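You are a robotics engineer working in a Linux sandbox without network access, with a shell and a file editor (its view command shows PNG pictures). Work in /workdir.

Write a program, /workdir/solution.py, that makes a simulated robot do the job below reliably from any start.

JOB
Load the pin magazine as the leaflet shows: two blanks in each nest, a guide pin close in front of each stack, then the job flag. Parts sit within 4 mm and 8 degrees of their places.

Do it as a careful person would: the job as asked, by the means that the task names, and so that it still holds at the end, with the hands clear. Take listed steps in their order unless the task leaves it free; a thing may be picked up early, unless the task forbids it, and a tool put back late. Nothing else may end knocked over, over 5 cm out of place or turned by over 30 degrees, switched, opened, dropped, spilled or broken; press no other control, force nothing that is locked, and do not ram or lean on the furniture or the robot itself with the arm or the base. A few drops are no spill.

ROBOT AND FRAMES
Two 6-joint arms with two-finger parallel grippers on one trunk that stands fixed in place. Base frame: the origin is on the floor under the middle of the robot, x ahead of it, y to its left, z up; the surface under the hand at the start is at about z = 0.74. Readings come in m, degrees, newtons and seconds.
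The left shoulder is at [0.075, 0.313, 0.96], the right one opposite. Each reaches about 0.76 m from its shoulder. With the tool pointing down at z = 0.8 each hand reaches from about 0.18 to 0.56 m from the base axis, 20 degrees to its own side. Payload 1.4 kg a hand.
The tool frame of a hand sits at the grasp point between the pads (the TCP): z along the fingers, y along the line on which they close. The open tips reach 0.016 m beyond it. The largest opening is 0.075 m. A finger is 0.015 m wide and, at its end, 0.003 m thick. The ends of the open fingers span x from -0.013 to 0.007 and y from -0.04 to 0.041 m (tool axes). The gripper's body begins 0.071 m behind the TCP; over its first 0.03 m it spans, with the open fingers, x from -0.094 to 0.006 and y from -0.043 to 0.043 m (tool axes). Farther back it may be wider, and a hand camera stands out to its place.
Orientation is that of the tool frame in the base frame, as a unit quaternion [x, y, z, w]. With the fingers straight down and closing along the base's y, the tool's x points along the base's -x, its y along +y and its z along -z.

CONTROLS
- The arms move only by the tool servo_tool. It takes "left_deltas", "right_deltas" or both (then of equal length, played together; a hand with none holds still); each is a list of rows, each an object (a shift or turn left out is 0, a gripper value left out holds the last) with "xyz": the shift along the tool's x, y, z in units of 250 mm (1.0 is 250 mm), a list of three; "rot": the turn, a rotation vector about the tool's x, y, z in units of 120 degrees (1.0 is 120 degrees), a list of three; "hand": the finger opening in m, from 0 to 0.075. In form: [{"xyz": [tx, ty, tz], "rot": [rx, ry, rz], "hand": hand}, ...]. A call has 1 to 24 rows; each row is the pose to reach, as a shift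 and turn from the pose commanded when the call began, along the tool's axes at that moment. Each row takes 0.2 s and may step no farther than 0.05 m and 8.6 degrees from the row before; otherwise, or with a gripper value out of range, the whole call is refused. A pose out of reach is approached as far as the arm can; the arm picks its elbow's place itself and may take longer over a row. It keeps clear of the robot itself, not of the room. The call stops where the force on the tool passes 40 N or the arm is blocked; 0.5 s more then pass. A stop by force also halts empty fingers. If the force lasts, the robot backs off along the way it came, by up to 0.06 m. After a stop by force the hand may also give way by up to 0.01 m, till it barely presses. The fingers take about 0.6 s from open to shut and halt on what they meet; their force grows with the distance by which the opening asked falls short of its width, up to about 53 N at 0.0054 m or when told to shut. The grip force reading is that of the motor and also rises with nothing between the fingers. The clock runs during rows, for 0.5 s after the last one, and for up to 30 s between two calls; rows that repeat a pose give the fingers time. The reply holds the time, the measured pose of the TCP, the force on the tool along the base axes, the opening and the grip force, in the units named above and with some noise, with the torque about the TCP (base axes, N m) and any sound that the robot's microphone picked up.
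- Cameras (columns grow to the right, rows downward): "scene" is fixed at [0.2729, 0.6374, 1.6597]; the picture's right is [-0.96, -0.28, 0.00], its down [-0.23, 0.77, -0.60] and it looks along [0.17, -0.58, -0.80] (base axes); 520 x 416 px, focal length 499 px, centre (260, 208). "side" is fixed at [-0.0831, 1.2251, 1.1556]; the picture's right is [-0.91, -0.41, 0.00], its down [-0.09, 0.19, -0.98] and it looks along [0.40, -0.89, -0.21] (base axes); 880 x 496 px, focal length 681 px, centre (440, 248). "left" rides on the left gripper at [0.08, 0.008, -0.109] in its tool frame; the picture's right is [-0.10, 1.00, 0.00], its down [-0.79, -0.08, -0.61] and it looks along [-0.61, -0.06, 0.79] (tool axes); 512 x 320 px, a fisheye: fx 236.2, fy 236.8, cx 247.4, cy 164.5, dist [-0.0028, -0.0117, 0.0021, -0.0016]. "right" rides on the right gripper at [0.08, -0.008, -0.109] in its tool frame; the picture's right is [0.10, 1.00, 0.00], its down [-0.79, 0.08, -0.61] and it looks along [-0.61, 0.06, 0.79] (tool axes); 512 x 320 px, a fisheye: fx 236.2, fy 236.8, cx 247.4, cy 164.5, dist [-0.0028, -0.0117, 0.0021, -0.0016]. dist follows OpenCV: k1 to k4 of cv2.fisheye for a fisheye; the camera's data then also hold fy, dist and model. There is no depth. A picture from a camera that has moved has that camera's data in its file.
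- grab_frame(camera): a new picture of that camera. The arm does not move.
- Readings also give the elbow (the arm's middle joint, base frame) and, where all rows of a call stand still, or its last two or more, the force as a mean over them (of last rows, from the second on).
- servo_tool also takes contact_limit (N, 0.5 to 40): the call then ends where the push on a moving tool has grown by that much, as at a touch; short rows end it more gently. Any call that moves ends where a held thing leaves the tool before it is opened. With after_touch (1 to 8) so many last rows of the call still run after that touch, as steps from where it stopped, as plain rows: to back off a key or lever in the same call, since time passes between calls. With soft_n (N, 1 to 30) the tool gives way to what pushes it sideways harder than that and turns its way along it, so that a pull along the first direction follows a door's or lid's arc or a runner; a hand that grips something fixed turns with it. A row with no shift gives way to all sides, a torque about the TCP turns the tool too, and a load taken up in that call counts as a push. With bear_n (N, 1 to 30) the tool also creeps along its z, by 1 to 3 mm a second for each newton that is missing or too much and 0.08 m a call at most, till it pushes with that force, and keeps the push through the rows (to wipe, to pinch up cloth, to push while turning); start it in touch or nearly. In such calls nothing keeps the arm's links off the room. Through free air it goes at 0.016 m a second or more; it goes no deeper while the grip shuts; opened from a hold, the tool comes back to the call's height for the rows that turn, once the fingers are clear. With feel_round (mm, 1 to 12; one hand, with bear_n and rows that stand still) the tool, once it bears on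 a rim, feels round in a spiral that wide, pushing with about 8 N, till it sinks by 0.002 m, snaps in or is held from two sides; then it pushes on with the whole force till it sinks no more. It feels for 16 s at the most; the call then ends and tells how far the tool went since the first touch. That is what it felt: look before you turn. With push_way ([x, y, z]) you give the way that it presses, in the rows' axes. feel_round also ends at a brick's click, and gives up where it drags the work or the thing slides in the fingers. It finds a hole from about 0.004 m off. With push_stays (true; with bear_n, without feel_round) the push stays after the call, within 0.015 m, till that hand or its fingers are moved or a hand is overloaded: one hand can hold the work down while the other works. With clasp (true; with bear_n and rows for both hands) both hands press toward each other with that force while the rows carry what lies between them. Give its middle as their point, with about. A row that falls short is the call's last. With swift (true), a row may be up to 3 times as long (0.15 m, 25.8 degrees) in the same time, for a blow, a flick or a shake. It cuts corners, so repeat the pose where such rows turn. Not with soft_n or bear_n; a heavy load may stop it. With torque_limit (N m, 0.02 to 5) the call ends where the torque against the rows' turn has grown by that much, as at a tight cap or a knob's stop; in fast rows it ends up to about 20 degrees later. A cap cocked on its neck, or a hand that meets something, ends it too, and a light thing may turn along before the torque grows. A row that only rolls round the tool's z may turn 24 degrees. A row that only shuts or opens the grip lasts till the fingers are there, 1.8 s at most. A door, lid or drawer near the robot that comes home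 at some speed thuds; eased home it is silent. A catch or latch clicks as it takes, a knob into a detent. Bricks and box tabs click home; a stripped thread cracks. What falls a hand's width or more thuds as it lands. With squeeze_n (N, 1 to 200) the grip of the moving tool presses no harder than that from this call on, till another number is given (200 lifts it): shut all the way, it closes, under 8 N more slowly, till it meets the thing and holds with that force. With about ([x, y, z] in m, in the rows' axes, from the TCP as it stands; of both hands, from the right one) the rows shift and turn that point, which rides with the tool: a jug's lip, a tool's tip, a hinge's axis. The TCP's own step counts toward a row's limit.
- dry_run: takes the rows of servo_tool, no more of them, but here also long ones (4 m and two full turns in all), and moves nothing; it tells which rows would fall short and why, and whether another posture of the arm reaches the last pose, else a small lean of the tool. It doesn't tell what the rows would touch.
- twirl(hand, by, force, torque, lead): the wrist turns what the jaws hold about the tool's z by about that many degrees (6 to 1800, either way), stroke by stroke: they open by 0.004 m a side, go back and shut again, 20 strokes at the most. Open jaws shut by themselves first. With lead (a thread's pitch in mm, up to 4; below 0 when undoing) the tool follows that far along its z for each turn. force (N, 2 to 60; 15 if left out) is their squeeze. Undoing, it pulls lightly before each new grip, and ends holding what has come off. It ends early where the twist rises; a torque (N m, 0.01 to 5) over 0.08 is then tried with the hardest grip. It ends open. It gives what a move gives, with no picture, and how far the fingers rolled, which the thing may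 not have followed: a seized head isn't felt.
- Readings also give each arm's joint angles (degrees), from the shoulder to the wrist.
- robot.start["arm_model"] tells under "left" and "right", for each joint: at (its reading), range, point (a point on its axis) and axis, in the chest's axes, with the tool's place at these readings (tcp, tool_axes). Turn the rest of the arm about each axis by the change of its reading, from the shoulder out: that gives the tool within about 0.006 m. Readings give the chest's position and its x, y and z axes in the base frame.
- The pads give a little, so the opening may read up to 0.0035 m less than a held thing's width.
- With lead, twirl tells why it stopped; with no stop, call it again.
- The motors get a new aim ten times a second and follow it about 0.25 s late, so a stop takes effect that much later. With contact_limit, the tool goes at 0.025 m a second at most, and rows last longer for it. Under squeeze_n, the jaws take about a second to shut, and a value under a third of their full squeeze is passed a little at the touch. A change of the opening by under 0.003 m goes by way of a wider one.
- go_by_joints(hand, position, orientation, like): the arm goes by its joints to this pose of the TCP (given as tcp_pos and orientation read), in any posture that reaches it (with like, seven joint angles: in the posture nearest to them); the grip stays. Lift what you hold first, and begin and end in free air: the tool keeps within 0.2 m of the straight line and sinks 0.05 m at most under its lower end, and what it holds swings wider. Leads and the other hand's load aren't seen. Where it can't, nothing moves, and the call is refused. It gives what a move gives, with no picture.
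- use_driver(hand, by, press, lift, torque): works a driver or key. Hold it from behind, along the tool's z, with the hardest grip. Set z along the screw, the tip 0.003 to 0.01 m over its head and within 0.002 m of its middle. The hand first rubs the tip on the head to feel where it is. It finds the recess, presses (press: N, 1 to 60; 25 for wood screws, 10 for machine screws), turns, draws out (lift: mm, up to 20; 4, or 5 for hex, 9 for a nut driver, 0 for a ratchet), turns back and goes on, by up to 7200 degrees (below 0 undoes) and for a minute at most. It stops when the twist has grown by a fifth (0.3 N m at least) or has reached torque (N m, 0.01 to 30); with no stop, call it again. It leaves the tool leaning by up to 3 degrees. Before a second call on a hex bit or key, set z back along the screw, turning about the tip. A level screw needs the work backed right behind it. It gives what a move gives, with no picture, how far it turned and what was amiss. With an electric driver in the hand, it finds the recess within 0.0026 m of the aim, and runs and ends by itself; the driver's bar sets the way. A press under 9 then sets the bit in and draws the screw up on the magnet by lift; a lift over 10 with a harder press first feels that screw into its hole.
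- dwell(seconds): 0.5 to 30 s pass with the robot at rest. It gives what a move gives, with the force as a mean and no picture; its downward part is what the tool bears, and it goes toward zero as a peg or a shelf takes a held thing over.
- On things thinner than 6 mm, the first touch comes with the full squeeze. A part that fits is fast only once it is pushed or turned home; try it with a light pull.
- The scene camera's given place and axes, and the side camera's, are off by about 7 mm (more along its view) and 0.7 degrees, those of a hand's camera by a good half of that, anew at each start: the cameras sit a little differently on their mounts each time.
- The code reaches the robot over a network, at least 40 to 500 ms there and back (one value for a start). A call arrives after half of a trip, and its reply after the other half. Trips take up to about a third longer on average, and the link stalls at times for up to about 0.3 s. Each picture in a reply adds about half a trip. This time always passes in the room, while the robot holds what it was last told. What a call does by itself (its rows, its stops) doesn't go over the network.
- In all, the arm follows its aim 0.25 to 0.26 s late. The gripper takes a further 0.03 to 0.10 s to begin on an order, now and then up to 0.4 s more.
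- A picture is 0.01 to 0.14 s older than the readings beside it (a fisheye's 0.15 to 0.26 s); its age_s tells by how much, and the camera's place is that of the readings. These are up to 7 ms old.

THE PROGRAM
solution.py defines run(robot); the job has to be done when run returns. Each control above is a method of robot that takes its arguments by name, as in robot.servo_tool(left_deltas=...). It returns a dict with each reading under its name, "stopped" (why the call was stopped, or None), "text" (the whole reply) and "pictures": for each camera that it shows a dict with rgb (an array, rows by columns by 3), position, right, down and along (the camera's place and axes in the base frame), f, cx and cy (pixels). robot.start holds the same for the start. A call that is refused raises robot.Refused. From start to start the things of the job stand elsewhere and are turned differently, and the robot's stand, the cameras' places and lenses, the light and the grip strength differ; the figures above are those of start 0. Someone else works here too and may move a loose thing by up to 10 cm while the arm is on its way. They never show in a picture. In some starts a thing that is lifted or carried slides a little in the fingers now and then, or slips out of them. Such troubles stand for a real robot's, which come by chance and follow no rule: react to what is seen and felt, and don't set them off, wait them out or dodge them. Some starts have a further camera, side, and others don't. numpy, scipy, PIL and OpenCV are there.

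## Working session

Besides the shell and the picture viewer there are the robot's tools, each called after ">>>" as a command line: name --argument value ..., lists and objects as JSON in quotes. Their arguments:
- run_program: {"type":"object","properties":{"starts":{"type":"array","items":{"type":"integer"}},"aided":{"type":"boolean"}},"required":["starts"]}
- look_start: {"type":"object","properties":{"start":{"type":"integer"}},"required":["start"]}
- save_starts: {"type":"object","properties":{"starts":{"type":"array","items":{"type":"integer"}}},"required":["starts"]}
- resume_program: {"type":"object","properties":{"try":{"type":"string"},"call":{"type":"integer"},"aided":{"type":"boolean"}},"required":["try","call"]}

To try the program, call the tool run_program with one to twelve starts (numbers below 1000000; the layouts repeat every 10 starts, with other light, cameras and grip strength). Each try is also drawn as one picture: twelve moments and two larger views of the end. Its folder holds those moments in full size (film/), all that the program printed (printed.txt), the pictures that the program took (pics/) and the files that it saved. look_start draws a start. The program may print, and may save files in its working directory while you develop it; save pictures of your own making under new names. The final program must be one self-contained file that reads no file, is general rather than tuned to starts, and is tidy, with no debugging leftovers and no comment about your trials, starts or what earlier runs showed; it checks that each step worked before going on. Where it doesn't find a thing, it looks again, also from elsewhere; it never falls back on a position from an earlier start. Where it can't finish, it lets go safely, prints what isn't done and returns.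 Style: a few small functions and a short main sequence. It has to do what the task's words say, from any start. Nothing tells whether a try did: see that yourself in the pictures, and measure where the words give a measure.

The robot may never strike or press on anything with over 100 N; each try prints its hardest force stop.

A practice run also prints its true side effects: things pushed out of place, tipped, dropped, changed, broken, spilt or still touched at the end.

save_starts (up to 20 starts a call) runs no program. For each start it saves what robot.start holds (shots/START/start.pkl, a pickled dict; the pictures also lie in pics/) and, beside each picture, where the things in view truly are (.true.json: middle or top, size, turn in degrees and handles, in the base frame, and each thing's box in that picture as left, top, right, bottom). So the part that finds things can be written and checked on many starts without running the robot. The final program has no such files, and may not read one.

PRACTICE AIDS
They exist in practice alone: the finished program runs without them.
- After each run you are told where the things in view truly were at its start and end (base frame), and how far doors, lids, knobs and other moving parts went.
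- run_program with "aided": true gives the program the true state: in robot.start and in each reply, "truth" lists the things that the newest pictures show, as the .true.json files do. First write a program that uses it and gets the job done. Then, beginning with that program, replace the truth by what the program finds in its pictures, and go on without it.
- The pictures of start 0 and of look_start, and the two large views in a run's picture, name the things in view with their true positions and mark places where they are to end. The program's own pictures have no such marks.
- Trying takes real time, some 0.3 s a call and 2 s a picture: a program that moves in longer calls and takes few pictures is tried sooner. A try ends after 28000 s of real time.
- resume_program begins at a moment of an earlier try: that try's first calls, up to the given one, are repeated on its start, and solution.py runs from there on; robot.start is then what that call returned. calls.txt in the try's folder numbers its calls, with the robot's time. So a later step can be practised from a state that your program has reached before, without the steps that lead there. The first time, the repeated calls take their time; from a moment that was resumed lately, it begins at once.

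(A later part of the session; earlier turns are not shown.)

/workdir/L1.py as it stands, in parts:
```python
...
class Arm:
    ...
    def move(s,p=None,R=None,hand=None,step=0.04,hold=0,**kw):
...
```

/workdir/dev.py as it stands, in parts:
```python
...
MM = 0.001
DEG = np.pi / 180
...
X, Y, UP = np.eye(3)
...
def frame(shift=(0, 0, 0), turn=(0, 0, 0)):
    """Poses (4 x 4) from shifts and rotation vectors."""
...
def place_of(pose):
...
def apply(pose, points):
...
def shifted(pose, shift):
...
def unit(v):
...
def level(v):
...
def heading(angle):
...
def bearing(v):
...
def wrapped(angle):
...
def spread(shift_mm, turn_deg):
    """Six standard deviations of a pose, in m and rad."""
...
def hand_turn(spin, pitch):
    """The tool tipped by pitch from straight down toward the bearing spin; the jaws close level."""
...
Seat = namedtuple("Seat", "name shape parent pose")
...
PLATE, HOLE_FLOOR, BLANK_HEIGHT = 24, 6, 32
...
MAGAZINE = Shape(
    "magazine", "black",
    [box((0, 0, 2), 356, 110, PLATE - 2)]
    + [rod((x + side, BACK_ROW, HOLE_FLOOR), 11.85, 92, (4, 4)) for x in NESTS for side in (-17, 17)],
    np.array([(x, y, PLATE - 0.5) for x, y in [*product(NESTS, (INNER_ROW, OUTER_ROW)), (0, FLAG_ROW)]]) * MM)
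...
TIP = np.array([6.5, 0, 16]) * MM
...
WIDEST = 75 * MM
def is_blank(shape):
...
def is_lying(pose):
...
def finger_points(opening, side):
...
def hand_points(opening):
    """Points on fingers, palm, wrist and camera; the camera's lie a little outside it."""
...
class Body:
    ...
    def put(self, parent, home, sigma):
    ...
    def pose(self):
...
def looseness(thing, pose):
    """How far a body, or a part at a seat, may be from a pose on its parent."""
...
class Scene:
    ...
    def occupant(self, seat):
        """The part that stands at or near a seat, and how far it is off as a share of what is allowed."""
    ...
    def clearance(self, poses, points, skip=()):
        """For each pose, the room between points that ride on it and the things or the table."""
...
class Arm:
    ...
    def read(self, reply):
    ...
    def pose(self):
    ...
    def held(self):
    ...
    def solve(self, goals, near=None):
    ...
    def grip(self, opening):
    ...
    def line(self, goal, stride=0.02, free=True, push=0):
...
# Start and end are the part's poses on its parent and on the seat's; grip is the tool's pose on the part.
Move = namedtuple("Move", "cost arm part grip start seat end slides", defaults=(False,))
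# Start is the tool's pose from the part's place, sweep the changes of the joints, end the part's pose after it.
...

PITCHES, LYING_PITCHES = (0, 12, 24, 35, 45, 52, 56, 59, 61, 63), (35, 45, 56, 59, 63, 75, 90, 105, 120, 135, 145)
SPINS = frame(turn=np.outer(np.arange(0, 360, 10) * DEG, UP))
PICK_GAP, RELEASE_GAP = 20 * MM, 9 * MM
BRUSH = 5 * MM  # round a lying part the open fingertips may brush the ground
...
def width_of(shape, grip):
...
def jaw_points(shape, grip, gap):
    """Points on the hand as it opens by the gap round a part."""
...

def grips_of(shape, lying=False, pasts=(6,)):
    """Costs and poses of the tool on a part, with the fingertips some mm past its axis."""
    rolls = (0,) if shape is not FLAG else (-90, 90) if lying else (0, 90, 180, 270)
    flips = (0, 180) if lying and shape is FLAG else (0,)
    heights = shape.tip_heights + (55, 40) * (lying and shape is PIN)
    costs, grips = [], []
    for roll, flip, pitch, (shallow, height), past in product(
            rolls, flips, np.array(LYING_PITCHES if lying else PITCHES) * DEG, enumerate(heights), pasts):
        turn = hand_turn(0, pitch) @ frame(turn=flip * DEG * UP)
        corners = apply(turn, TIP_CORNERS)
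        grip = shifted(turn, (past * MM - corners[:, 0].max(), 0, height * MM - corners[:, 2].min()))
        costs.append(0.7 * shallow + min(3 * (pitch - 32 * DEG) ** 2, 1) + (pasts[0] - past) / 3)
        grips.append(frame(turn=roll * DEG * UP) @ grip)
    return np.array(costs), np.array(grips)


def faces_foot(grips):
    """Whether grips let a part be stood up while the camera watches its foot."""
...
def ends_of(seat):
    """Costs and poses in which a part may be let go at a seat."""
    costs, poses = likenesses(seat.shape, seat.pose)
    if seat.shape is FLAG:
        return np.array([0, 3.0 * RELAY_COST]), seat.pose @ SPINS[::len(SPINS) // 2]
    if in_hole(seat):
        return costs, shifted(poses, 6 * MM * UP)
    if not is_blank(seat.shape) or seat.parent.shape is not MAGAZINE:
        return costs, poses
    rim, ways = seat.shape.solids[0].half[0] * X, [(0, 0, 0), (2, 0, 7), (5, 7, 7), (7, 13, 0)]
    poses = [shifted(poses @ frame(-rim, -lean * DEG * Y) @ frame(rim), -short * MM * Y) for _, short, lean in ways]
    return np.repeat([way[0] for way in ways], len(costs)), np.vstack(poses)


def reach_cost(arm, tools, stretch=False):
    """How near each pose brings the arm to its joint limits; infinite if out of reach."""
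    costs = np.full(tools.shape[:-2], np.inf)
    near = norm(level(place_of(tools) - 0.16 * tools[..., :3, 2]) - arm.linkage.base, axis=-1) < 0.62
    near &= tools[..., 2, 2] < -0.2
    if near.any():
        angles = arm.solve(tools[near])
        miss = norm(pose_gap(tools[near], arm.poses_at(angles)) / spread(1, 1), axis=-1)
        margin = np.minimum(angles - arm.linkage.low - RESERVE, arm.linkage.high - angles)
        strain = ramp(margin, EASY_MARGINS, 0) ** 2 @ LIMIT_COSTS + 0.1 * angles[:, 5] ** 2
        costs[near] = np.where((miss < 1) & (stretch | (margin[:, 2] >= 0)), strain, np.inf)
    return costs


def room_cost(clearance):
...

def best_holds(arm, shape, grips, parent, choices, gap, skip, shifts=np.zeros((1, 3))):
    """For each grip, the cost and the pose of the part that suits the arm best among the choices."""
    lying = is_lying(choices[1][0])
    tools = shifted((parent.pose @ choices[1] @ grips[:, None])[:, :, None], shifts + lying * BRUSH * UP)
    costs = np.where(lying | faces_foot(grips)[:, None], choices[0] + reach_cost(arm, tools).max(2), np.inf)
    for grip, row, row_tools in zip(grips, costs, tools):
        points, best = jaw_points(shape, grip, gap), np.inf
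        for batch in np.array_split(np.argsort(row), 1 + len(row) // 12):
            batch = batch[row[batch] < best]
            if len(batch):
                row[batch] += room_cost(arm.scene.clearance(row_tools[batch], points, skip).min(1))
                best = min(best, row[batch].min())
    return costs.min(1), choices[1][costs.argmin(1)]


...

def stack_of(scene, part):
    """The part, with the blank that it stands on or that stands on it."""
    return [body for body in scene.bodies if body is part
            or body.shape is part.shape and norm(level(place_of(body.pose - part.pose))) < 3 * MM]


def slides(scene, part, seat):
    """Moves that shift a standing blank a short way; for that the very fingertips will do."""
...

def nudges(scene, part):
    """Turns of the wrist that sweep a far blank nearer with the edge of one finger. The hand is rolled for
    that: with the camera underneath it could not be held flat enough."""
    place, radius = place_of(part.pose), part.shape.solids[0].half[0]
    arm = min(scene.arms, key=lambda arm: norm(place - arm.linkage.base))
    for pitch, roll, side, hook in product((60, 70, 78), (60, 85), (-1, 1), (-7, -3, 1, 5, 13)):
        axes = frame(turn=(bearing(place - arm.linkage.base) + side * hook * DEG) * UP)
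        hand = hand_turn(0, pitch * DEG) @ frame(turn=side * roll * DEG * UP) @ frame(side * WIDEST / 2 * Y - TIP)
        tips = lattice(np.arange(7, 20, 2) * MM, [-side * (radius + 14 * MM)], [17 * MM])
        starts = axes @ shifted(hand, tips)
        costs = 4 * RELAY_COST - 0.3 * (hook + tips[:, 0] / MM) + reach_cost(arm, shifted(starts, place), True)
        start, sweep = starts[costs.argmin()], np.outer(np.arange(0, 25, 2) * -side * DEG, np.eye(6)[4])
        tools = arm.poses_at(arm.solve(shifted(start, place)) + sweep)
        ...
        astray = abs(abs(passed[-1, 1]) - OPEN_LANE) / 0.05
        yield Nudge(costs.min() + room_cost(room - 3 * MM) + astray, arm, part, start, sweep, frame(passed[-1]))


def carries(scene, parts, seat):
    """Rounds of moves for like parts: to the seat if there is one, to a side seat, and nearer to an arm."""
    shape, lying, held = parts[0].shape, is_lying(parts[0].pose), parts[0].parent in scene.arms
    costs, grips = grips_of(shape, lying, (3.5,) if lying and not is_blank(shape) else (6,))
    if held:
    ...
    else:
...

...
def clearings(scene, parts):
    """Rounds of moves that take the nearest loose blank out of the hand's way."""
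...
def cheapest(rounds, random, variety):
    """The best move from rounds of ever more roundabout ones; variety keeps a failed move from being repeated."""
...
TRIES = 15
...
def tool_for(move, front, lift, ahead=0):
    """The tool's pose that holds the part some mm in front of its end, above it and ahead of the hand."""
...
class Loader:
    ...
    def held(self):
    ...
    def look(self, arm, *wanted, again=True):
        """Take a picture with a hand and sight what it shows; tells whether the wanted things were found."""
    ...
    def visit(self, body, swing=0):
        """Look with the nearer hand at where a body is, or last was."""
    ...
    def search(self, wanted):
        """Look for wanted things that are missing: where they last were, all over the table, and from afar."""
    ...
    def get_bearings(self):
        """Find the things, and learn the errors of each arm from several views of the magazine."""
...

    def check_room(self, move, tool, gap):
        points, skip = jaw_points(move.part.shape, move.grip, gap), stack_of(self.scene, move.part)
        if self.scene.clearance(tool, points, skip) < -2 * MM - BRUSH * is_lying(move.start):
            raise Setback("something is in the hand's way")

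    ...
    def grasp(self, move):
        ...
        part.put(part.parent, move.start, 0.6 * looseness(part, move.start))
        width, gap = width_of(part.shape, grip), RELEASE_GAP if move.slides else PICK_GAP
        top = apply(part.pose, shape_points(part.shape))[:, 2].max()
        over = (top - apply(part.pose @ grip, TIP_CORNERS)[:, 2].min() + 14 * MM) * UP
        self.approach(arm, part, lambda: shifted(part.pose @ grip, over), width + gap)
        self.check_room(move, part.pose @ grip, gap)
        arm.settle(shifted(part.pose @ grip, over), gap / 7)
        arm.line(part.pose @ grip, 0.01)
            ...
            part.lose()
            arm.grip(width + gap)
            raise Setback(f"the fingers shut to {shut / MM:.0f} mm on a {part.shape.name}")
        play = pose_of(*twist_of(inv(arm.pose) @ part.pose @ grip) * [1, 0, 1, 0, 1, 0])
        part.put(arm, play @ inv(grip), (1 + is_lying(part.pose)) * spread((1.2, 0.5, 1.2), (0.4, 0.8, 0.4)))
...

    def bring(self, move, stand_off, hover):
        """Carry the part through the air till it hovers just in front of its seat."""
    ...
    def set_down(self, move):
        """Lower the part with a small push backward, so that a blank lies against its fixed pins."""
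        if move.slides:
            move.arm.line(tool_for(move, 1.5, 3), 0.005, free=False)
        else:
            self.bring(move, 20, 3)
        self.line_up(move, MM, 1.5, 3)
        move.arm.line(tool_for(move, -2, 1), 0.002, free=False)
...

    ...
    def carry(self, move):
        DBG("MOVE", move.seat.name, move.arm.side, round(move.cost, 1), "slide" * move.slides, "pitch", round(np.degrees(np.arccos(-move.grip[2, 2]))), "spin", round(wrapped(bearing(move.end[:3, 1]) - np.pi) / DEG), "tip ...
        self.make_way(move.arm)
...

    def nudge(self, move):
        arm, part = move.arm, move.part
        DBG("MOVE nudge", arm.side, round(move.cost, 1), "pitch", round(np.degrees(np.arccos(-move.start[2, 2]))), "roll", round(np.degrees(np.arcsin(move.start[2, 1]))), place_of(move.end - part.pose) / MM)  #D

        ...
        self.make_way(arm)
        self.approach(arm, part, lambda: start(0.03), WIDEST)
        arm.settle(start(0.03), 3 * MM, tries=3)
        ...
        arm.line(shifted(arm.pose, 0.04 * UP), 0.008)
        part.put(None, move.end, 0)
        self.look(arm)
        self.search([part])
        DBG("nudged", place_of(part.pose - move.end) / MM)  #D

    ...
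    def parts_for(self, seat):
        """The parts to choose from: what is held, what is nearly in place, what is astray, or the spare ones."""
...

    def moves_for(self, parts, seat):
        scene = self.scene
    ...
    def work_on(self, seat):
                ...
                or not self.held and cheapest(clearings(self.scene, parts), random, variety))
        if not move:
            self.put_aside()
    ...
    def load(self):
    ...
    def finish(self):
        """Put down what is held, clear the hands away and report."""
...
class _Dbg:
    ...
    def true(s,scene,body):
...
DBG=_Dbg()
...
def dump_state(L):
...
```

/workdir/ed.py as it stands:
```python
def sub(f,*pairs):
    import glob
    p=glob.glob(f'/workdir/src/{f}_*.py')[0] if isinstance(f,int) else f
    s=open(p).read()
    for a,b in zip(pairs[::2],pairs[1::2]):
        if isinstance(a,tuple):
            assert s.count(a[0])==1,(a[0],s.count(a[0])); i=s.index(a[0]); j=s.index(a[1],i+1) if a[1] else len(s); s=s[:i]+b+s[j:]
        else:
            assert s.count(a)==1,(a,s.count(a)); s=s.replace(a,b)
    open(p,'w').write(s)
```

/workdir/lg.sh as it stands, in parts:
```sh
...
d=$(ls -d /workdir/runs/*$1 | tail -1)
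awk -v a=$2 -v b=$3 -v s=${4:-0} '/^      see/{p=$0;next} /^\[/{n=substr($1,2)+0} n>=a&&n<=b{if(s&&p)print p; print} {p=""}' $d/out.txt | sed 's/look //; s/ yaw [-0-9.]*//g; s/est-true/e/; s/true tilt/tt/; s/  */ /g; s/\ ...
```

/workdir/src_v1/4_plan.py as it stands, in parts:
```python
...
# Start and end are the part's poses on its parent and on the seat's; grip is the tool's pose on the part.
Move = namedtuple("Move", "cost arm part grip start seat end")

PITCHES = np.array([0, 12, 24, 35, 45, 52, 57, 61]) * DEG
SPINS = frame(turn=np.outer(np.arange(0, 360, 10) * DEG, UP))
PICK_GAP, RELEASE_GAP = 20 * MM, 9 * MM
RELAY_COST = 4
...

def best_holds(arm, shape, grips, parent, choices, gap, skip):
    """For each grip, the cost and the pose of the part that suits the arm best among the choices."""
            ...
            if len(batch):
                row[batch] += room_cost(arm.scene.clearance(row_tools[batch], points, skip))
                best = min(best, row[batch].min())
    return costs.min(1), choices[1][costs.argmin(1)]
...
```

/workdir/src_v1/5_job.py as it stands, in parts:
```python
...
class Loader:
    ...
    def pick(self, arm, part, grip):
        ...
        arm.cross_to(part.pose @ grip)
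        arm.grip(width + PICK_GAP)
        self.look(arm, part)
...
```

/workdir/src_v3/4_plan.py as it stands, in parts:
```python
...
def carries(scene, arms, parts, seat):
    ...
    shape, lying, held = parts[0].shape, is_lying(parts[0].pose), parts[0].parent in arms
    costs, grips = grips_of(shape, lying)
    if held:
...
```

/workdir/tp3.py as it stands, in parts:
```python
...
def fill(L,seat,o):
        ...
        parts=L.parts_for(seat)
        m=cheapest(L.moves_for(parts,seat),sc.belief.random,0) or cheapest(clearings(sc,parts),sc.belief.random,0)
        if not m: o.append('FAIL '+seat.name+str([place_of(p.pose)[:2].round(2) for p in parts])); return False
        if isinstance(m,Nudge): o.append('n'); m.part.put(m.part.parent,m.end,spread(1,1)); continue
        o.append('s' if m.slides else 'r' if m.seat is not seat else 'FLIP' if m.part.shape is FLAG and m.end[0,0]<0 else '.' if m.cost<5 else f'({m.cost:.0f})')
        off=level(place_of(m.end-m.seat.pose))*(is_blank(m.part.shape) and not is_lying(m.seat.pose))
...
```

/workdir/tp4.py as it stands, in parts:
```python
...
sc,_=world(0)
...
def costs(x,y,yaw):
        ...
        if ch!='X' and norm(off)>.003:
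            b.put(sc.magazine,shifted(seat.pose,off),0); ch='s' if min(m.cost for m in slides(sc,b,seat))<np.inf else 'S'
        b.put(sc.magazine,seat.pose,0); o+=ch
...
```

```bash
cd /workdir && export OMP_NUM_THREADS=1 OPENBLAS_NUM_THREADS=1; cp -r src src_v8; python - <<'E'
from ed import sub
sub(4,('Move = namedtuple','PITCHES, LYING'),'''Move = namedtuple("Move", "cost arm part grip start seat end")
# Start is the tool's pose from the part's place, sweep the changes of the joints, seat where the part should get to.
Nudge = namedtuple("Nudge", "cost arm part opening start sweep seat")

''',
'''def best_holds(arm, shape, grips, parent, choices, gap, skip, shifts=np.zeros((1, 3))):''','''def best_holds(arm, shape, grips, parent, choices, gap, skip):''',
'''    tools = shifted((parent.pose @ choices[1] @ grips[:, None])[:, :, None], shifts + lying * BRUSH * UP)
    costs = np.where(lying | faces_foot(grips)[:, None], choices[0] + reach_cost(arm, tools).max(2), np.inf)
''','''    tools = shifted(parent.pose @ choices[1] @ grips[:, None], lying * BRUSH * UP)
    costs = np.where(lying | faces_foot(grips)[:, None], choices[0] + reach_cost(arm, tools), np.inf)
''','''points, skip).min(1))
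                best''','''points, skip))
                best''',
'''def grips_of(shape, lying=False, pasts=(6,)):
    """Costs and poses of the tool on a part, with the fingertips some mm past its axis."""
''','''def grips_of(shape, lying=False):
    """Costs and poses of the tool on a part, with the fingertips a little past its axis."""
    past = 3.5 if lying and not is_blank(shape) else 6
''','''    for roll, flip, pitch, (shallow, height), past in product(
            rolls, flips, np.array(LYING_PITCHES if lying else PITCHES) * DEG, enumerate(heights), pasts):
''','''    for roll, flip, pitch, (shallow, height) in product(
            rolls, flips, np.array(LYING_PITCHES if lying else PITCHES) * DEG, enumerate(heights)):
''',''' + (pasts[0] - past) / 3)''',')',
'''grips_of(shape, lying, (3.5,) if lying and not is_blank(shape) else (6,))''','grips_of(shape, lying)',
('def stack_of(','def nudges('),'''def touches(solid, pitch, height, normal):
    """Poses of the shut hand, one for each spin, that press a blank along a normal; the tips are at a height."""
    turns = SPINS @ hand_turn(0, pitch)
    points = apply(turns, np.vstack([finger_points(0, 1), finger_points(0, -1)]))
    lifts = height - points[..., 2:].min(1)
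    foremost = np.where(points[..., 2] + lifts < solid.height, points @ normal, -np.inf).argmax(1)
    return shifted(turns, lifts * UP - level(points[range(len(turns)), foremost]) - solid.half[0] * normal)


def pushes(scene, part, seat):
    """Strokes of the shut fingertips that push a blank home against the fixed pins of its nest."""
    place, goal = place_of(part.pose), seat.parent.pose @ seat.pose
    way = unit(level(place_of(goal) - place) + 6 * MM * goal[:3, 1])
    back = -8 * MM * way
    there_and_back = np.sin(np.linspace(0, np.pi, 22)) ** 2
    stroke = np.outer(there_and_back, level(place_of(goal) - place) + GIVE * way - back)
    for arm, pitch, height, slant in product(scene.arms, PITCHES[1::2], (12, 22), (-20, 0, 20)):
        hands = touches(part.shape.solids[0], pitch * DEG, height * MM, heading(bearing(way) + slant * DEG))
        tools = shifted(hands[:, None], [place + back, place_of(goal)])
        costs = height / 15 + abs(slant) / 30 + reach_cost(arm, tools, True).max(1)
        room = scene.clearance(tools[costs < np.inf], hand_points(0), [part])
        costs[costs < np.inf] += room_cost(room.min(1) - 2 * MM)
        start = shifted(hands[costs.argmin()], back)
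        angles = arm.solve(shifted(start, place + stroke))
        yield Nudge(costs.min(), arm, part, 0, start, angles - angles[0], seat)


''',
'''        yield Nudge(costs.min() + room_cost(room - 3 * MM) + astray, arm, part, start, sweep, frame(passed[-1]))
''','''        yield Nudge(costs.min() + room_cost(room - 3 * MM) + astray, arm, part, WIDEST, start, sweep,
                    Seat("somewhere nearer", part.shape, None, frame(passed[-1])))
''',
('''    rim, ways = seat.shape''','\n\ndef reach_cost'),'''    steady = 1.2 if seat.pose[2, 3] < (PLATE + 1) * MM else 0.73  # in radii; an upper blank must not tip off
    shorts = np.arange(0, steady * seat.shape.solids[0].half[0], 6 * MM)
    costs = np.repeat(3 * (shorts > 0) + shorts / (5 * MM), len(costs))
    return costs, np.vstack([shifted(poses, -short * Y) for short in shorts])
''',
'''    """Costs and poses in which a part may be let go at a seat."""''','''    """Costs and poses in which a part may be let go at a seat; a blank may stop short and be pushed home."""''')
sub(5,'''        points, skip = jaw_points(move.part.shape, move.grip, gap), stack_of(self.scene, move.part)
        if self.scene.clearance(tool, points, skip) < -2 * MM - BRUSH * is_lying(move.start):
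''','''        points = jaw_points(move.part.shape, move.grip, PICK_GAP)
        if self.scene.clearance(tool, points, [move.part]) < -2 * MM - BRUSH * is_lying(move.start):
''','def check_room(self, move, tool, gap):','def check_room(self, move, tool):',
'''        width, gap = width_of(part.shape, grip), RELEASE_GAP if move.slides else PICK_GAP
''','''        width = width_of(part.shape, grip)
''','over), width + gap)','over), width + PICK_GAP)','part.pose @ grip, gap)','part.pose @ grip)','over), gap / 7)','over), PICK_GAP / 7)','arm.grip(width + gap)','arm.grip(width + PICK_GAP)',
'''        if move.slides:
            move.arm.line(tool_for(move, 1.5, 3), 0.005, free=False)
        else:
            self.bring(move, 20, 3)
''','''        self.bring(move, 20, 3)
''',' "slide" * move.slides,','',
'place_of(move.end - part.pose) / MM)','move.seat.name, "spin", round(wrapped(bearing(move.start[:3, 1]) - bearing(self.scene.magazine.pose[:3, 0]) - np.pi) / DEG), "tip", apply(move.start, TIP[None])[0] / MM, DBG.true(self.scene, part))',
'lambda: start(0.03), WIDEST)','lambda: start(0.03), move.opening)',
'''        part.put(None, move.end, 0)
        self.look(arm)
''','''        part.put(move.seat.parent, move.seat.pose, looseness(move.seat, move.seat.pose))
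        self.visit(part)
''','DBG("nudged", place_of(part.pose - move.end) / MM)','DBG("nudged", DBG.true(self.scene, part))')
sub('tp4.py','slides(sc,b,seat)','pushes(sc,b,seat)')
sub('tp3.py',"o.append('n'); m.part.put(m.part.parent,m.end,spread(1,1))","o.append(f'p{m.cost:.0f}' if m.seat.parent else 'n'); m.part.put(m.seat.parent or sc.table,m.seat.pose,spread(1,1))","'s' if m.slides else ","")
E
python build.py; (timeout 570 python tp4.py "(-180,-195,-30,-15,0)" > v/p0.txt 2>&1 &  timeout 570 python tp4.py "(8,15,22,30,60)" > v/p1.txt 2>&1; wait); cat v/p0.txt v/p1.txt | cut -c1-170
```

```text
 -180 ............. ............. ............. ............. ............. o...o...o.... ............. ........o....
Traceback (most recent call last):
  File "/workdir/tp4.py", line 20, in <module>
    print(f'{yaw:5d}',' '.join(costs(x,y,yaw) for x,y in ((.46,0),(.46,.17),(.51,0),(.51,.1),(.51,.19),(.56,0),(.56,.1),(.56,.19))),flush=True)
                      ~~~~~~~~^^^^^^^^^^^^^^^^^^^^^^^^^^^^^^^^^^^^^^^^^^^^^^^^^^^^^^^^^^^^^^^^^^^^^^^^^^^^^^^^^^^^^^^^^^^^^^^^^^^^^
  File "/workdir/tp4.py", line 20, in <genexpr>
    print(f'{yaw:5d}',' '.join(costs(x,y,yaw) for x,y in ((.46,0),(.46,.17),(.51,0),(.51,.1),(.51,.19),(.56,0),(.56,.1),(.56,.19))),flush=True)
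                               ~~~~~^^^^^^^^^
  File "/workdir/tp4.py", line 15, in costs
    b.put(sc.magazine,shifted(seat.pose,off),0); ch='s' if min(m.cost for m in pushes(sc,b,seat))<np.inf else 'S'
                                                           ~~~^^^^^^^^^^^^^^^^^^^^^^^^^^^^^^^^^^^
  File "/workdir/tp4.py", line 15, in <genexpr>
    b.put(sc.magazine,shifted(seat.pose,off),0); ch='s' if min(m.cost for m in pushes(sc,b,seat))<np.inf else 'S'
                                                                               ~~~~~~^^^^^^^^^^^
  File "/workdir/dev.py", line 1331, in pushes
    stroke = np.outer(there_and_back, level(place_of(goal) - place) + GIVE * way - back)
                                                                      ^^^^
NameError: name 'GIVE' is not defined
Traceback (most recent call last):
  File "/workdir/tp4.py", line 20, in <module>
    print(f'{yaw:5d}',' '.join(costs(x,y,yaw) for x,y in ((.46,0),(.46,.17),(.51,0),(.51,.1),(.51,.19),(.56,0),(.56,.1),(.56,.19))),flush=True)
                      ~~~~~~~~^^^^^^^^^^^^^^^^^^^^^^^^^^^^^^^^^^^^^^^^^^^^^^^^^^^^^^^^^^^^^^^^^^^^^^^^^^^^^^^^^^^^^^^^^^^^^^^^^^^^^
  File "/workdir/tp4.py", line 20, in <genexpr>
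    print(f'{yaw:5d}',' '.join(costs(x,y,yaw) for x,y in ((.46,0),(.46,.17),(.51,0),(.51,.1),(.51,.19),(.56,0),(.56,.1),(.56,.19))),flush=True)
                               ~~~~~^^^^^^^^^
  File "/workdir/tp4.py", line 15, in costs
    b.put(sc.magazine,shifted(seat.pose,off),0); ch='s' if min(m.cost for m in pushes(sc,b,seat))<np.inf else 'S'
                                                           ~~~^^^^^^^^^^^^^^^^^^^^^^^^^^^^^^^^^^^
  File "/workdir/tp4.py", line 15, in <genexpr>
    b.put(sc.magazine,shifted(seat.pose,off),0); ch='s' if min(m.cost for m in pushes(sc,b,seat))<np.inf else 'S'
                                                                               ~~~~~~^^^^^^^^^^^
  File "/workdir/dev.py", line 1331, in pushes
    stroke = np.outer(there_and_back, level(place_of(goal) - place) + GIVE * way - back)
                                                                      ^^^^
NameError: name 'GIVE' is not defined
```

```bash
cd /workdir && export OMP_NUM_THREADS=1 OPENBLAS_NUM_THREADS=1; python - <<'E'
from ed import sub
sub(4,'RELAY_COST = 4\n','GIVE = 9 * MM  # the soft arm gives way by about this much as it pushes a blank\nRELAY_COST = 4\n')
E
python build.py; (timeout 570 python tp4.py "(-180,-195,-30,-15,0)" > v/p0.txt 2>&1 &  timeout 570 python tp4.py "(8,15,22,30,60)" > v/p1.txt 2>&1; wait); cat v/p0.txt v/p1.txt | cut -c1-130 | grep -v '\^\^'
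```

```text
 -180 ............. ............. ............. ............. ............. o...o...o.... ............. ........o....
 -195 ............. ............. ............. ............. ............. s.s.s.s...... s.s.s.s.o.... s.s.s.s......
  -30 ............. ............. ............. ............. ............. ............. ............. .............
  -15 ............. ............. ............. ............. ............. ............. .s...s....... .s.s.s.s.....
    0 ............. ............. ............. .o...o....... .s...s....... .o...o...o... .s.s.s.s..... .s.s.s.s.....
    8 ............. ............. ............. .o...s....... .s...s....... .s.o.s.o..... .s.s.s.s..... .s.s.s.s.....
   15 ............. ............. ............. ...s...o..... .o...o....... .s.s.s.s..... .s.s.s.s..... .s.s.s.s.....
   22 ............. ............. ...o...s..... ...s......... ............. ...s.o.s..... ..os...s..... .s.s.s.s.....
   30 ............. ............. ...s...s..... ...s......... ............. ..os..ss..... ..ss...s..... ...s...s.....
   60 ............. ............. ...s...o..... ............. ............. ..ss..ss..... ..ss...s..... ..os.........
```

```bash
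cd /workdir && export OMP_NUM_THREADS=1 OPENBLAS_NUM_THREADS=1; python - <<'E'
from ed import sub
sub(5,('    def moves_for(','        if not move:'),'''    def plans_for(self, parts, seat):
        """Ways to go on; each is for when those before it offer no move."""
        scene = self.scene
        there = scene.occupant(seat)[0] if seat else None
        if parts == [there] and is_blank(seat.shape):
            yield [pushes(scene, there, seat)]
        fits = seat and parts[0].shape is seat.shape and there in (None, parts[0])
        yield carries(scene, parts, seat if fits else None)
        if not self.held:
            yield clearings(scene, parts)

    def work_on(self, seat):
        """Make one move toward filling a seat; without a seat, put aside what is held."""
        DBG.states[DBG.n] = dump_state(self)  #D
        variety = 0.5 * max(self.tries[seat.name] - 3, 0) if seat else 2
        parts, random = self.parts_for(seat), self.scene.belief.random
        move = next(filter(None, (cheapest(plan, random, variety) for plan in self.plans_for(parts, seat))), None)
''')
sub('tp3.py','cheapest(L.moves_for(parts,seat),sc.belief.random,0) or cheapest(clearings(sc,parts),sc.belief.random,0)','next(filter(None,(cheapest(p,sc.belief.random,0) for p in L.plans_for(parts,seat))),None)')
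E
cat > x9.py <<'E'

_ends=ends_of; TRIES=6
def ends_of(seat):
    c,p=_ends(seat)
    if is_blank(seat.shape) and seat.parent.shape is MAGAZINE:
        k=len(c)//36; j=k-1-(seat.name[-1] in '12'); c=np.where(np.arange(len(c))//36>=j,c-c[36*j],np.inf)
    return c,p
def run(robot):
    L=Loader(robot); L.get_bearings(); L.scene.seats=L.scene.seats[:8]; L.load(); L.finish()
E
python build.py x9.py
```

```text
(no output)
```

>>> run_program --starts '[7,3,22,1]' --aided true

```text
start 7: the program ran to its end; ended at 418 s after 250 calls; force stops 0; side effects: none; picture: runs/037_start7/film.png
truly, at the start (base frame, m): pin magazine middle [0.494, 0.183, 0.789], turned 7.0 degrees; large blank middle [0.671, -0.02, 0.756], turned -95.0 degrees; large blank middle [0.616, -0.286, 0.756], turned -92.0 degrees; small blank middle [0.462, -0.12, 0.756], turned 166.0 degrees; small blank middle [0.602, -0.006, 0.756], turned -84.0 degrees; small blank middle [0.677, -0.102, 0.756], turned -38.0 degrees; small blank middle [0.537, -0.278, 0.756], turned -20.0 degrees; large blank middle [0.733, -0.232, 0.756], turned 37.0 degrees; large blank middle [0.624, -0.194, 0.756], turned 30.0 degrees; guide pin middle [0.504, 0.473, 0.792], turned -119.0 degrees; guide pin middle [0.482, 0.434, 0.792], turned -119.0 degrees; guide pin middle [0.46, 0.395, 0.792], turned -119.0 degrees; guide pin middle [0.548, 0.449, 0.792], turned -119.0 degrees; job flag middle [0.504, 0.37, 0.781], turned -119.0 degrees; pin rack middle [0.504, 0.422, 0.753], turned -119.0 degrees
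truly, at the end (base frame, m): pin magazine middle [0.494, 0.183, 0.789], turned 7.0 degrees; large blank middle [0.622, 0.187, 0.78], turned -48.0 degrees; large blank middle [0.616, -0.286, 0.756], turned -92.0 degrees; small blank middle [0.462, -0.12, 0.756], turned 166.0 degrees; small blank middle [0.602, -0.006, 0.756], turned -84.0 degrees; small blank middle [0.677, -0.102, 0.756], turned -38.0 degrees; small blank middle [0.537, -0.278, 0.756], turned -20.0 degrees; large blank middle [0.733, -0.232, 0.756], turned 37.0 degrees; large blank middle [0.364, 0.179, 0.78], turned 93.0 degrees; guide pin middle [0.504, 0.473, 0.792], turned -119.0 degrees; guide pin middle [0.482, 0.434, 0.792], turned -119.0 degrees; guide pin middle [0.46, 0.395, 0.792], turned -119.0 degrees; guide pin middle [0.548, 0.449, 0.792], turned -119.0 degrees; job flag middle [0.504, 0.37, 0.781], turned -119.0 degrees
Not done: the lower blank of nest 4, the lower blank of nest 2, the lower blank of nest 3, the upper blank of nest 1, the upper blank of nest 4, the upper blank of nest 2, the upper blank of nest 3.

start 3: the program ran to its end; ended at 478 s after 262 calls; force stops 0; side effects: none; picture: runs/037_start3/film.png
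truly, at the start (base frame, m): pin magazine middle [0.53, 0.138, 0.789], turned -8.0 degrees; large blank middle [0.42, 0.013, 0.756], turned -98.0 degrees; large blank middle [0.67, -0.292, 0.756], turned -72.0 degrees; small blank middle [0.437, -0.08, 0.756], turned 37.0 degrees; small blank middle [0.719, -0.105, 0.756], turned -70.0 degrees; small blank middle [0.639, -0.06, 0.756], turned -24.0 degrees; small blank middle [0.486, -0.289, 0.756], turned 41.0 degrees; large blank middle [0.705, -0.209, 0.756], turned 21.0 degrees; large blank middle [0.525, -0.116, 0.756], turned 17.0 degrees; guide pin middle [0.5, 0.541, 0.792], turned -102.0 degrees; guide pin middle [0.49, 0.497, 0.792], turned -102.0 degrees; guide pin middle [0.481, 0.453, 0.792], turned -102.0 degrees; guide pin middle [0.549, 0.53, 0.792], turned -102.0 degrees; job flag middle [0.53, 0.442, 0.781], turned -102.0 degrees; pin rack middle [0.515, 0.492, 0.753], turned -102.0 degrees
truly, at the end (base frame, m): pin magazine middle [0.53, 0.138, 0.789], turned -8.0 degrees; large blank middle [0.403, 0.167, 0.78], turned -82.0 degrees; large blank middle [0.67, -0.292, 0.756], turned -72.0 degrees; small blank middle [0.437, -0.08, 0.756], turned 37.0 degrees; small blank middle [0.719, -0.105, 0.756], turned -70.0 degrees; small blank middle [0.639, -0.06, 0.756], turned -24.0 degrees; small blank middle [0.486, -0.289, 0.756], turned 41.0 degrees; large blank middle [0.705, -0.209, 0.756], turned 21.0 degrees; large blank middle [0.655, 0.109, 0.78], turned 60.0 degrees; guide pin middle [0.5, 0.541, 0.792], turned -102.0 degrees; guide pin middle [0.49, 0.497, 0.792], turned -102.0 degrees; guide pin middle [0.481, 0.453, 0.792], turned -102.0 degrees; guide pin middle [0.549, 0.53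, 0.792], turned -102.0 degrees; job flag middle [0.53, 0.442, 0.781], turned -102.0 degrees

Not done: the lower blank of nest 4, the lower blank of nest 2, the lower blank of nest 3, the upper blank of nest 1, the upper blank of nest 4, the upper blank of nest 2, the upper blank of nest 3.

start 22: the program ran to its end; ended at 446 s after 239 calls; force stops 0; side effects: none; picture: runs/037_start22/film.png
truly, at the start (base frame, m): pin magazine middle [0.461, -0.067, 0.789], turned -160.0 degrees; large blank middle [0.657, -0.24, 0.756], turned -127.0 degrees; large blank middle [0.614, -0.502, 0.756], turned -57.0 degrees; small blank middle [0.485, -0.282, 0.756], turned -143.0 degrees; small blank middle [0.7, -0.329, 0.756], turned -69.0 degrees; small blank middle [0.551, -0.226, 0.756], turned -48.0 degrees; small blank middle [0.538, -0.425, 0.756], turned -48.0 degrees; large blank middle [0.705, -0.412, 0.756], turned 3.0 degrees; large blank middle [0.621, -0.4, 0.756], turned 32.0 degrees; guide pin middle [0.426, 0.29, 0.792], turned -56.0 degrees; guide pin middle [0.451, 0.252, 0.792], turned -56.0 degrees; guide pin middle [0.476, 0.215, 0.792], turned -56.0 degrees; guide pin middle [0.468, 0.318, 0.792], turned -56.0 degrees; job flag middle [0.518, 0.243, 0.781], turned -56.0 degrees; pin rack middle [0.472, 0.266, 0.753], turned -56.0 degrees
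truly, at the end (base frame, m): pin magazine middle [0.461, -0.067, 0.789], turned -160.0 degrees; large blank middle [0.657, -0.24, 0.756], turned -127.0 degrees; large blank middle [0.337, -0.101, 0.78], turned -87.0 degrees; small blank middle [0.485, -0.282, 0.756], turned -143.0 degrees; small blank middle [0.7, -0.329, 0.756], turned -69.0 degrees; small blank middle [0.551, -0.226, 0.756], turned -48.0 degrees; small blank middle [0.538, -0.425, 0.756], turned -48.0 degrees; large blank middle [0.705, -0.412, 0.756], turned 3.0 degrees; large blank middle [0.586, -0.033, 0.78], turned 13.0 degrees; guide pin middle [0.426, 0.29, 0.792], turned -56.0 degrees; guide pin middle [0.451, 0.252, 0.792], turned -56.0 degrees; guide pin middle [0.476, 0.215, 0.792], turned -56.0 degrees; guide pin middle [0.468, 0.318, 0.792], turned -56.0 degrees; job flag middle [0.518, 0.243, 0.781], turned -56.0 degrees
Not done: the lower blank of nest 4, the lower blank of nest 2, the lower blank of nest 3, the upper blank of nest 1, the upper blank of nest 4, the upper blank of nest 2, the upper blank of nest 3.

start 1: the program ran to its end; ended at 405 s after 235 calls; force stops 0; side effects: none; picture: runs/037_start1/film.png
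truly, at the start (base frame, m): pin magazine middle [0.561, -0.043, 0.789], turned -76.0 degrees; large blank middle [0.421, -0.278, 0.756], turned -76.0 degrees; large blank middle [0.625, -0.492, 0.756], turned -96.0 degrees; small blank middle [0.4, -0.381, 0.756], turned -47.0 degrees; small blank middle [0.642, -0.267, 0.756], turned -78.0 degrees; small blank middle [0.561, -0.324, 0.756], turned 21.0 degrees; small blank middle [0.462, -0.473, 0.756], turned -41.0 degrees; large blank middle [0.728, -0.387, 0.756], turned 9.0 degrees; large blank middle [0.57, -0.406, 0.756], turned 20.0 degrees; guide pin middle [0.448, 0.353, 0.792], turned -121.0 degrees; guide pin middle [0.425, 0.314, 0.792], turned -121.0 degrees; guide pin middle [0.402, 0.276, 0.792], turned -121.0 degrees; guide pin middle [0.491, 0.327, 0.792], turned -121.0 degrees; job flag middle [0.444, 0.25, 0.781], turned -121.0 degrees; pin rack middle [0.446, 0.301, 0.753], turned -121.0 degrees
truly, at the end (base frame, m): pin magazine middle [0.561, -0.043, 0.789], turned -76.0 degrees; large blank middle [0.421, -0.278, 0.756], turned -76.0 degrees; large blank middle [0.538, 0.086, 0.78], turned -29.0 degrees; small blank middle [0.4, -0.381, 0.756], turned -47.0 degrees; small blank middle [0.642, -0.267, 0.756], turned -78.0 degrees; small blank middle [0.561, -0.324, 0.756], turned 21.0 degrees; small blank middle [0.462, -0.473, 0.756], turned -41.0 degrees; large blank middle [0.728, -0.387, 0.756], turned 9.0 degrees; large blank middle [0.583, -0.17, 0.78], turned 42.0 degrees; guide pin middle [0.448, 0.353, 0.792], turned -121.0 degrees; guide pin middle [0.425, 0.314, 0.792], turned -121.0 degrees; guide pin middle [0.402, 0.276, 0.792], turned -121.0 degrees; guide pin middle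 [0.491, 0.327, 0.792], turned -121.0 degrees; job flag middle [0.444, 0.25, 0.781], turned -121.0 degrees
Not done: the lower blank of nest 4, the lower blank of nest 2, the lower blank of nest 3, the upper blank of nest 1, the upper blank of nest 4, the upper blank of nest 2, the upper blank of nest 3.
```

```bash
cd /workdir && for s in 7 3 22 1; do echo == $s; grep -E "MOVE|nudged|SETB" runs/037_start$s/out.txt | sed 's/  */ /g; s/ yaw [-0-9.]*//g; s/the //' | cut -c1-190 | head -6; done
```

```text
== 7
[26] MOVE lower blank of nest 1 right 0.0 pitch 35 spin -30 tip [-2.6 0. 12. ] off [ 0. -18. 0.]
[52] MOVE nudge right 0.9 pitch 59 roll 0 lower blank of nest 1 spin -36 tip [ 3.8 -38.7 12. ] est [-128.4 -5.9 40. ] tilt 0.0 | est-true [-0.8 -0.5 -0. ] true tilt 0
[67] nudged est [-131.1 9.8 40. ] tilt 0.0 | est-true [ 0.7 -0.3 -0. ] true tilt 0
[67] MOVE nudge right 0.9 pitch 59 roll 0 lower blank of nest 1 spin -36 tip [ -6.3 -38.5 12. ] est [-131.1 9.8 40. ] tilt 0.0 | est-true [ 0.7 -0.3 -0. ] true tilt 0
[84] nudged est [-128.9 11.2 40. ] tilt 0.0 | est-true [ 0.7 -0.7 -0. ] true tilt 0
[84] MOVE lower blank of nest 4 left 0.5 pitch 52 spin -60 tip [-0.5 0. 12. ] off [ 0. -24. 0.]
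== 3
[26] MOVE lower blank of nest 1 right 0.0 pitch 35 spin -30 tip [-2.6 0. 12. ] off [ 0. -18. 0.]
[33] SETBACK work_on large blank is not where it was
[33] MOVE lower blank of nest 1 right 0.0 pitch 35 spin -30 tip [-2.6 0. 12. ] off [ 0. -18. 0.]
[62] MOVE nudge right 0.9 pitch 59 roll 0 lower blank of nest 1 spin -31 tip [ -7.1 -38.3 12. ] est [-129.3 -4. 40. ] tilt 0.0 | est-true [-0.4 -1. -0. ] true tilt 0
[77] nudged est [-129.7 9.8 40. ] tilt 0.0 | est-true [ 0.1 -1.2 -0. ] true tilt 0
[77] MOVE lower blank of nest 4 left 0.4 pitch 52 spin -60 tip [-0.5 0. 12. ] off [ 0. -24. 0.]
== 22
[29] MOVE lower blank of nest 1 right 0.5 pitch 45 spin 50 tip [-1.4 0. 12. ] off [ 0. -18. 0.]
[53] MOVE nudge left 0.9 pitch 59 roll 0 lower blank of nest 1 spin 39 tip [-12.6 36.6 12. ] est [-130.9 -6.4 40. ] tilt 0.0 | est-true [ 0.2 0.1 -0. ] true tilt 0
[71] nudged est [-126.4 9.9 40. ] tilt 0.0 | est-true [ 1.2 0.7 -0. ] true tilt 0
[71] MOVE nudge left 0.9 pitch 52 roll 0 lower blank of nest 1 spin 39 tip [-26.1 30.2 12. ] est [-126.4 9.9 40. ] tilt 0.0 | est-true [ 1.2 0.7 -0. ] true tilt 0
[87] nudged est [-128.6 11.4 40. ] tilt 0.0 | est-true [ 0.5 0.6 -0. ] true tilt 0
[87] MOVE lower blank of nest 4 right 0.3 pitch 35 spin 20 tip [-2.6 0. 12. ] off [ 0. -24. 0.]
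== 1
[29] MOVE lower blank of nest 1 right 0.0 pitch 35 spin 30 tip [-2.6 0. 12. ] off [ 0. -18. 0.]
[52] MOVE nudge left 0.9 pitch 59 roll 0 lower blank of nest 1 spin -42 tip [-38.6 -4.8 12. ] est [-130.1 -4.8 40. ] tilt 0.0 | est-true [ 0.2 0.9 -0. ] true tilt 0
[68] nudged est [-131.3 9.7 40. ] tilt 0.0 | est-true [-0.6 0.8 -0. ] true tilt 0
[68] MOVE nudge right 0.9 pitch 35 roll 0 lower blank of nest 1 spin 28 tip [-43.3 -0. 12. ] est [-131.3 9.7 40. ] tilt 0.0 | est-true [-0.6 0.8 -0. ] true tilt 0
[85] nudged est [-131.3 9.8 40. ] tilt 0.0 | est-true [-0.6 0.9 -0. ] true tilt 0
[85] MOVE lower blank of nest 4 right 0.0 pitch 35 spin 0 tip [-2.6 0. 12. ] off [ 0. -24. 0.]
```

```bash
cd /workdir && python - <<'E'
from ed import sub
sub(2,'near = norm(place_of(off)) < 0.02 and','near = norm(place_of(off)) < 0.029 and')
sub(4,'+ 6 * MM * goal[:3, 1])','+ 1.2 * MM * goal[:3, 1])')
E
sed -i 's/TRIES=6/TRIES=7/' x9.py; python build.py x9.py; cat > nv.sh <<'E'
#!/bin/bash
# nv.sh run : one line a seat: offsets (true) before/after each push
python - $1 <<'P'
import re,sys,numpy as np
t=open(f'/workdir/runs/{sys.argv[1]}/out.txt').read(); o=''
def tru(l):
    m=re.search(r'est \[(.*?)\].*est-true \[(.*?)\]',l); p=np.array(m[1].split(),float)-np.array(m[2].split(),float)
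    x=min((-129,-43,43,129),key=lambda x:abs(x-p[0])); return f'({p[0]-x:.1f},{p[1]-(10.9 if abs(x)>99 else 19.9):.1f})'
for l in t.splitlines():
    if 'MOVE nudge' in l:
        m=re.search(r'nudge (\w)\w+ ([\d.]+) pitch (\d+).*spin (-?\d+)',l); o+=(tru(l) if o.endswith(':') else '')+f' {m[1]}{m[2]}p{m[3]}s{m[4]} '
    elif 'nudged' in l: o+=tru(l)
    elif 'MOVE' in l: o+='\n'+' '.join(l.split()[i] for i in (0,3,7))+':'
    elif 'SETB' in l: o+=' !'+l.split(' ',3)[3][:40]+':'
print(o)
P
E
chmod +x nv.sh
```

```text
(no output)
```

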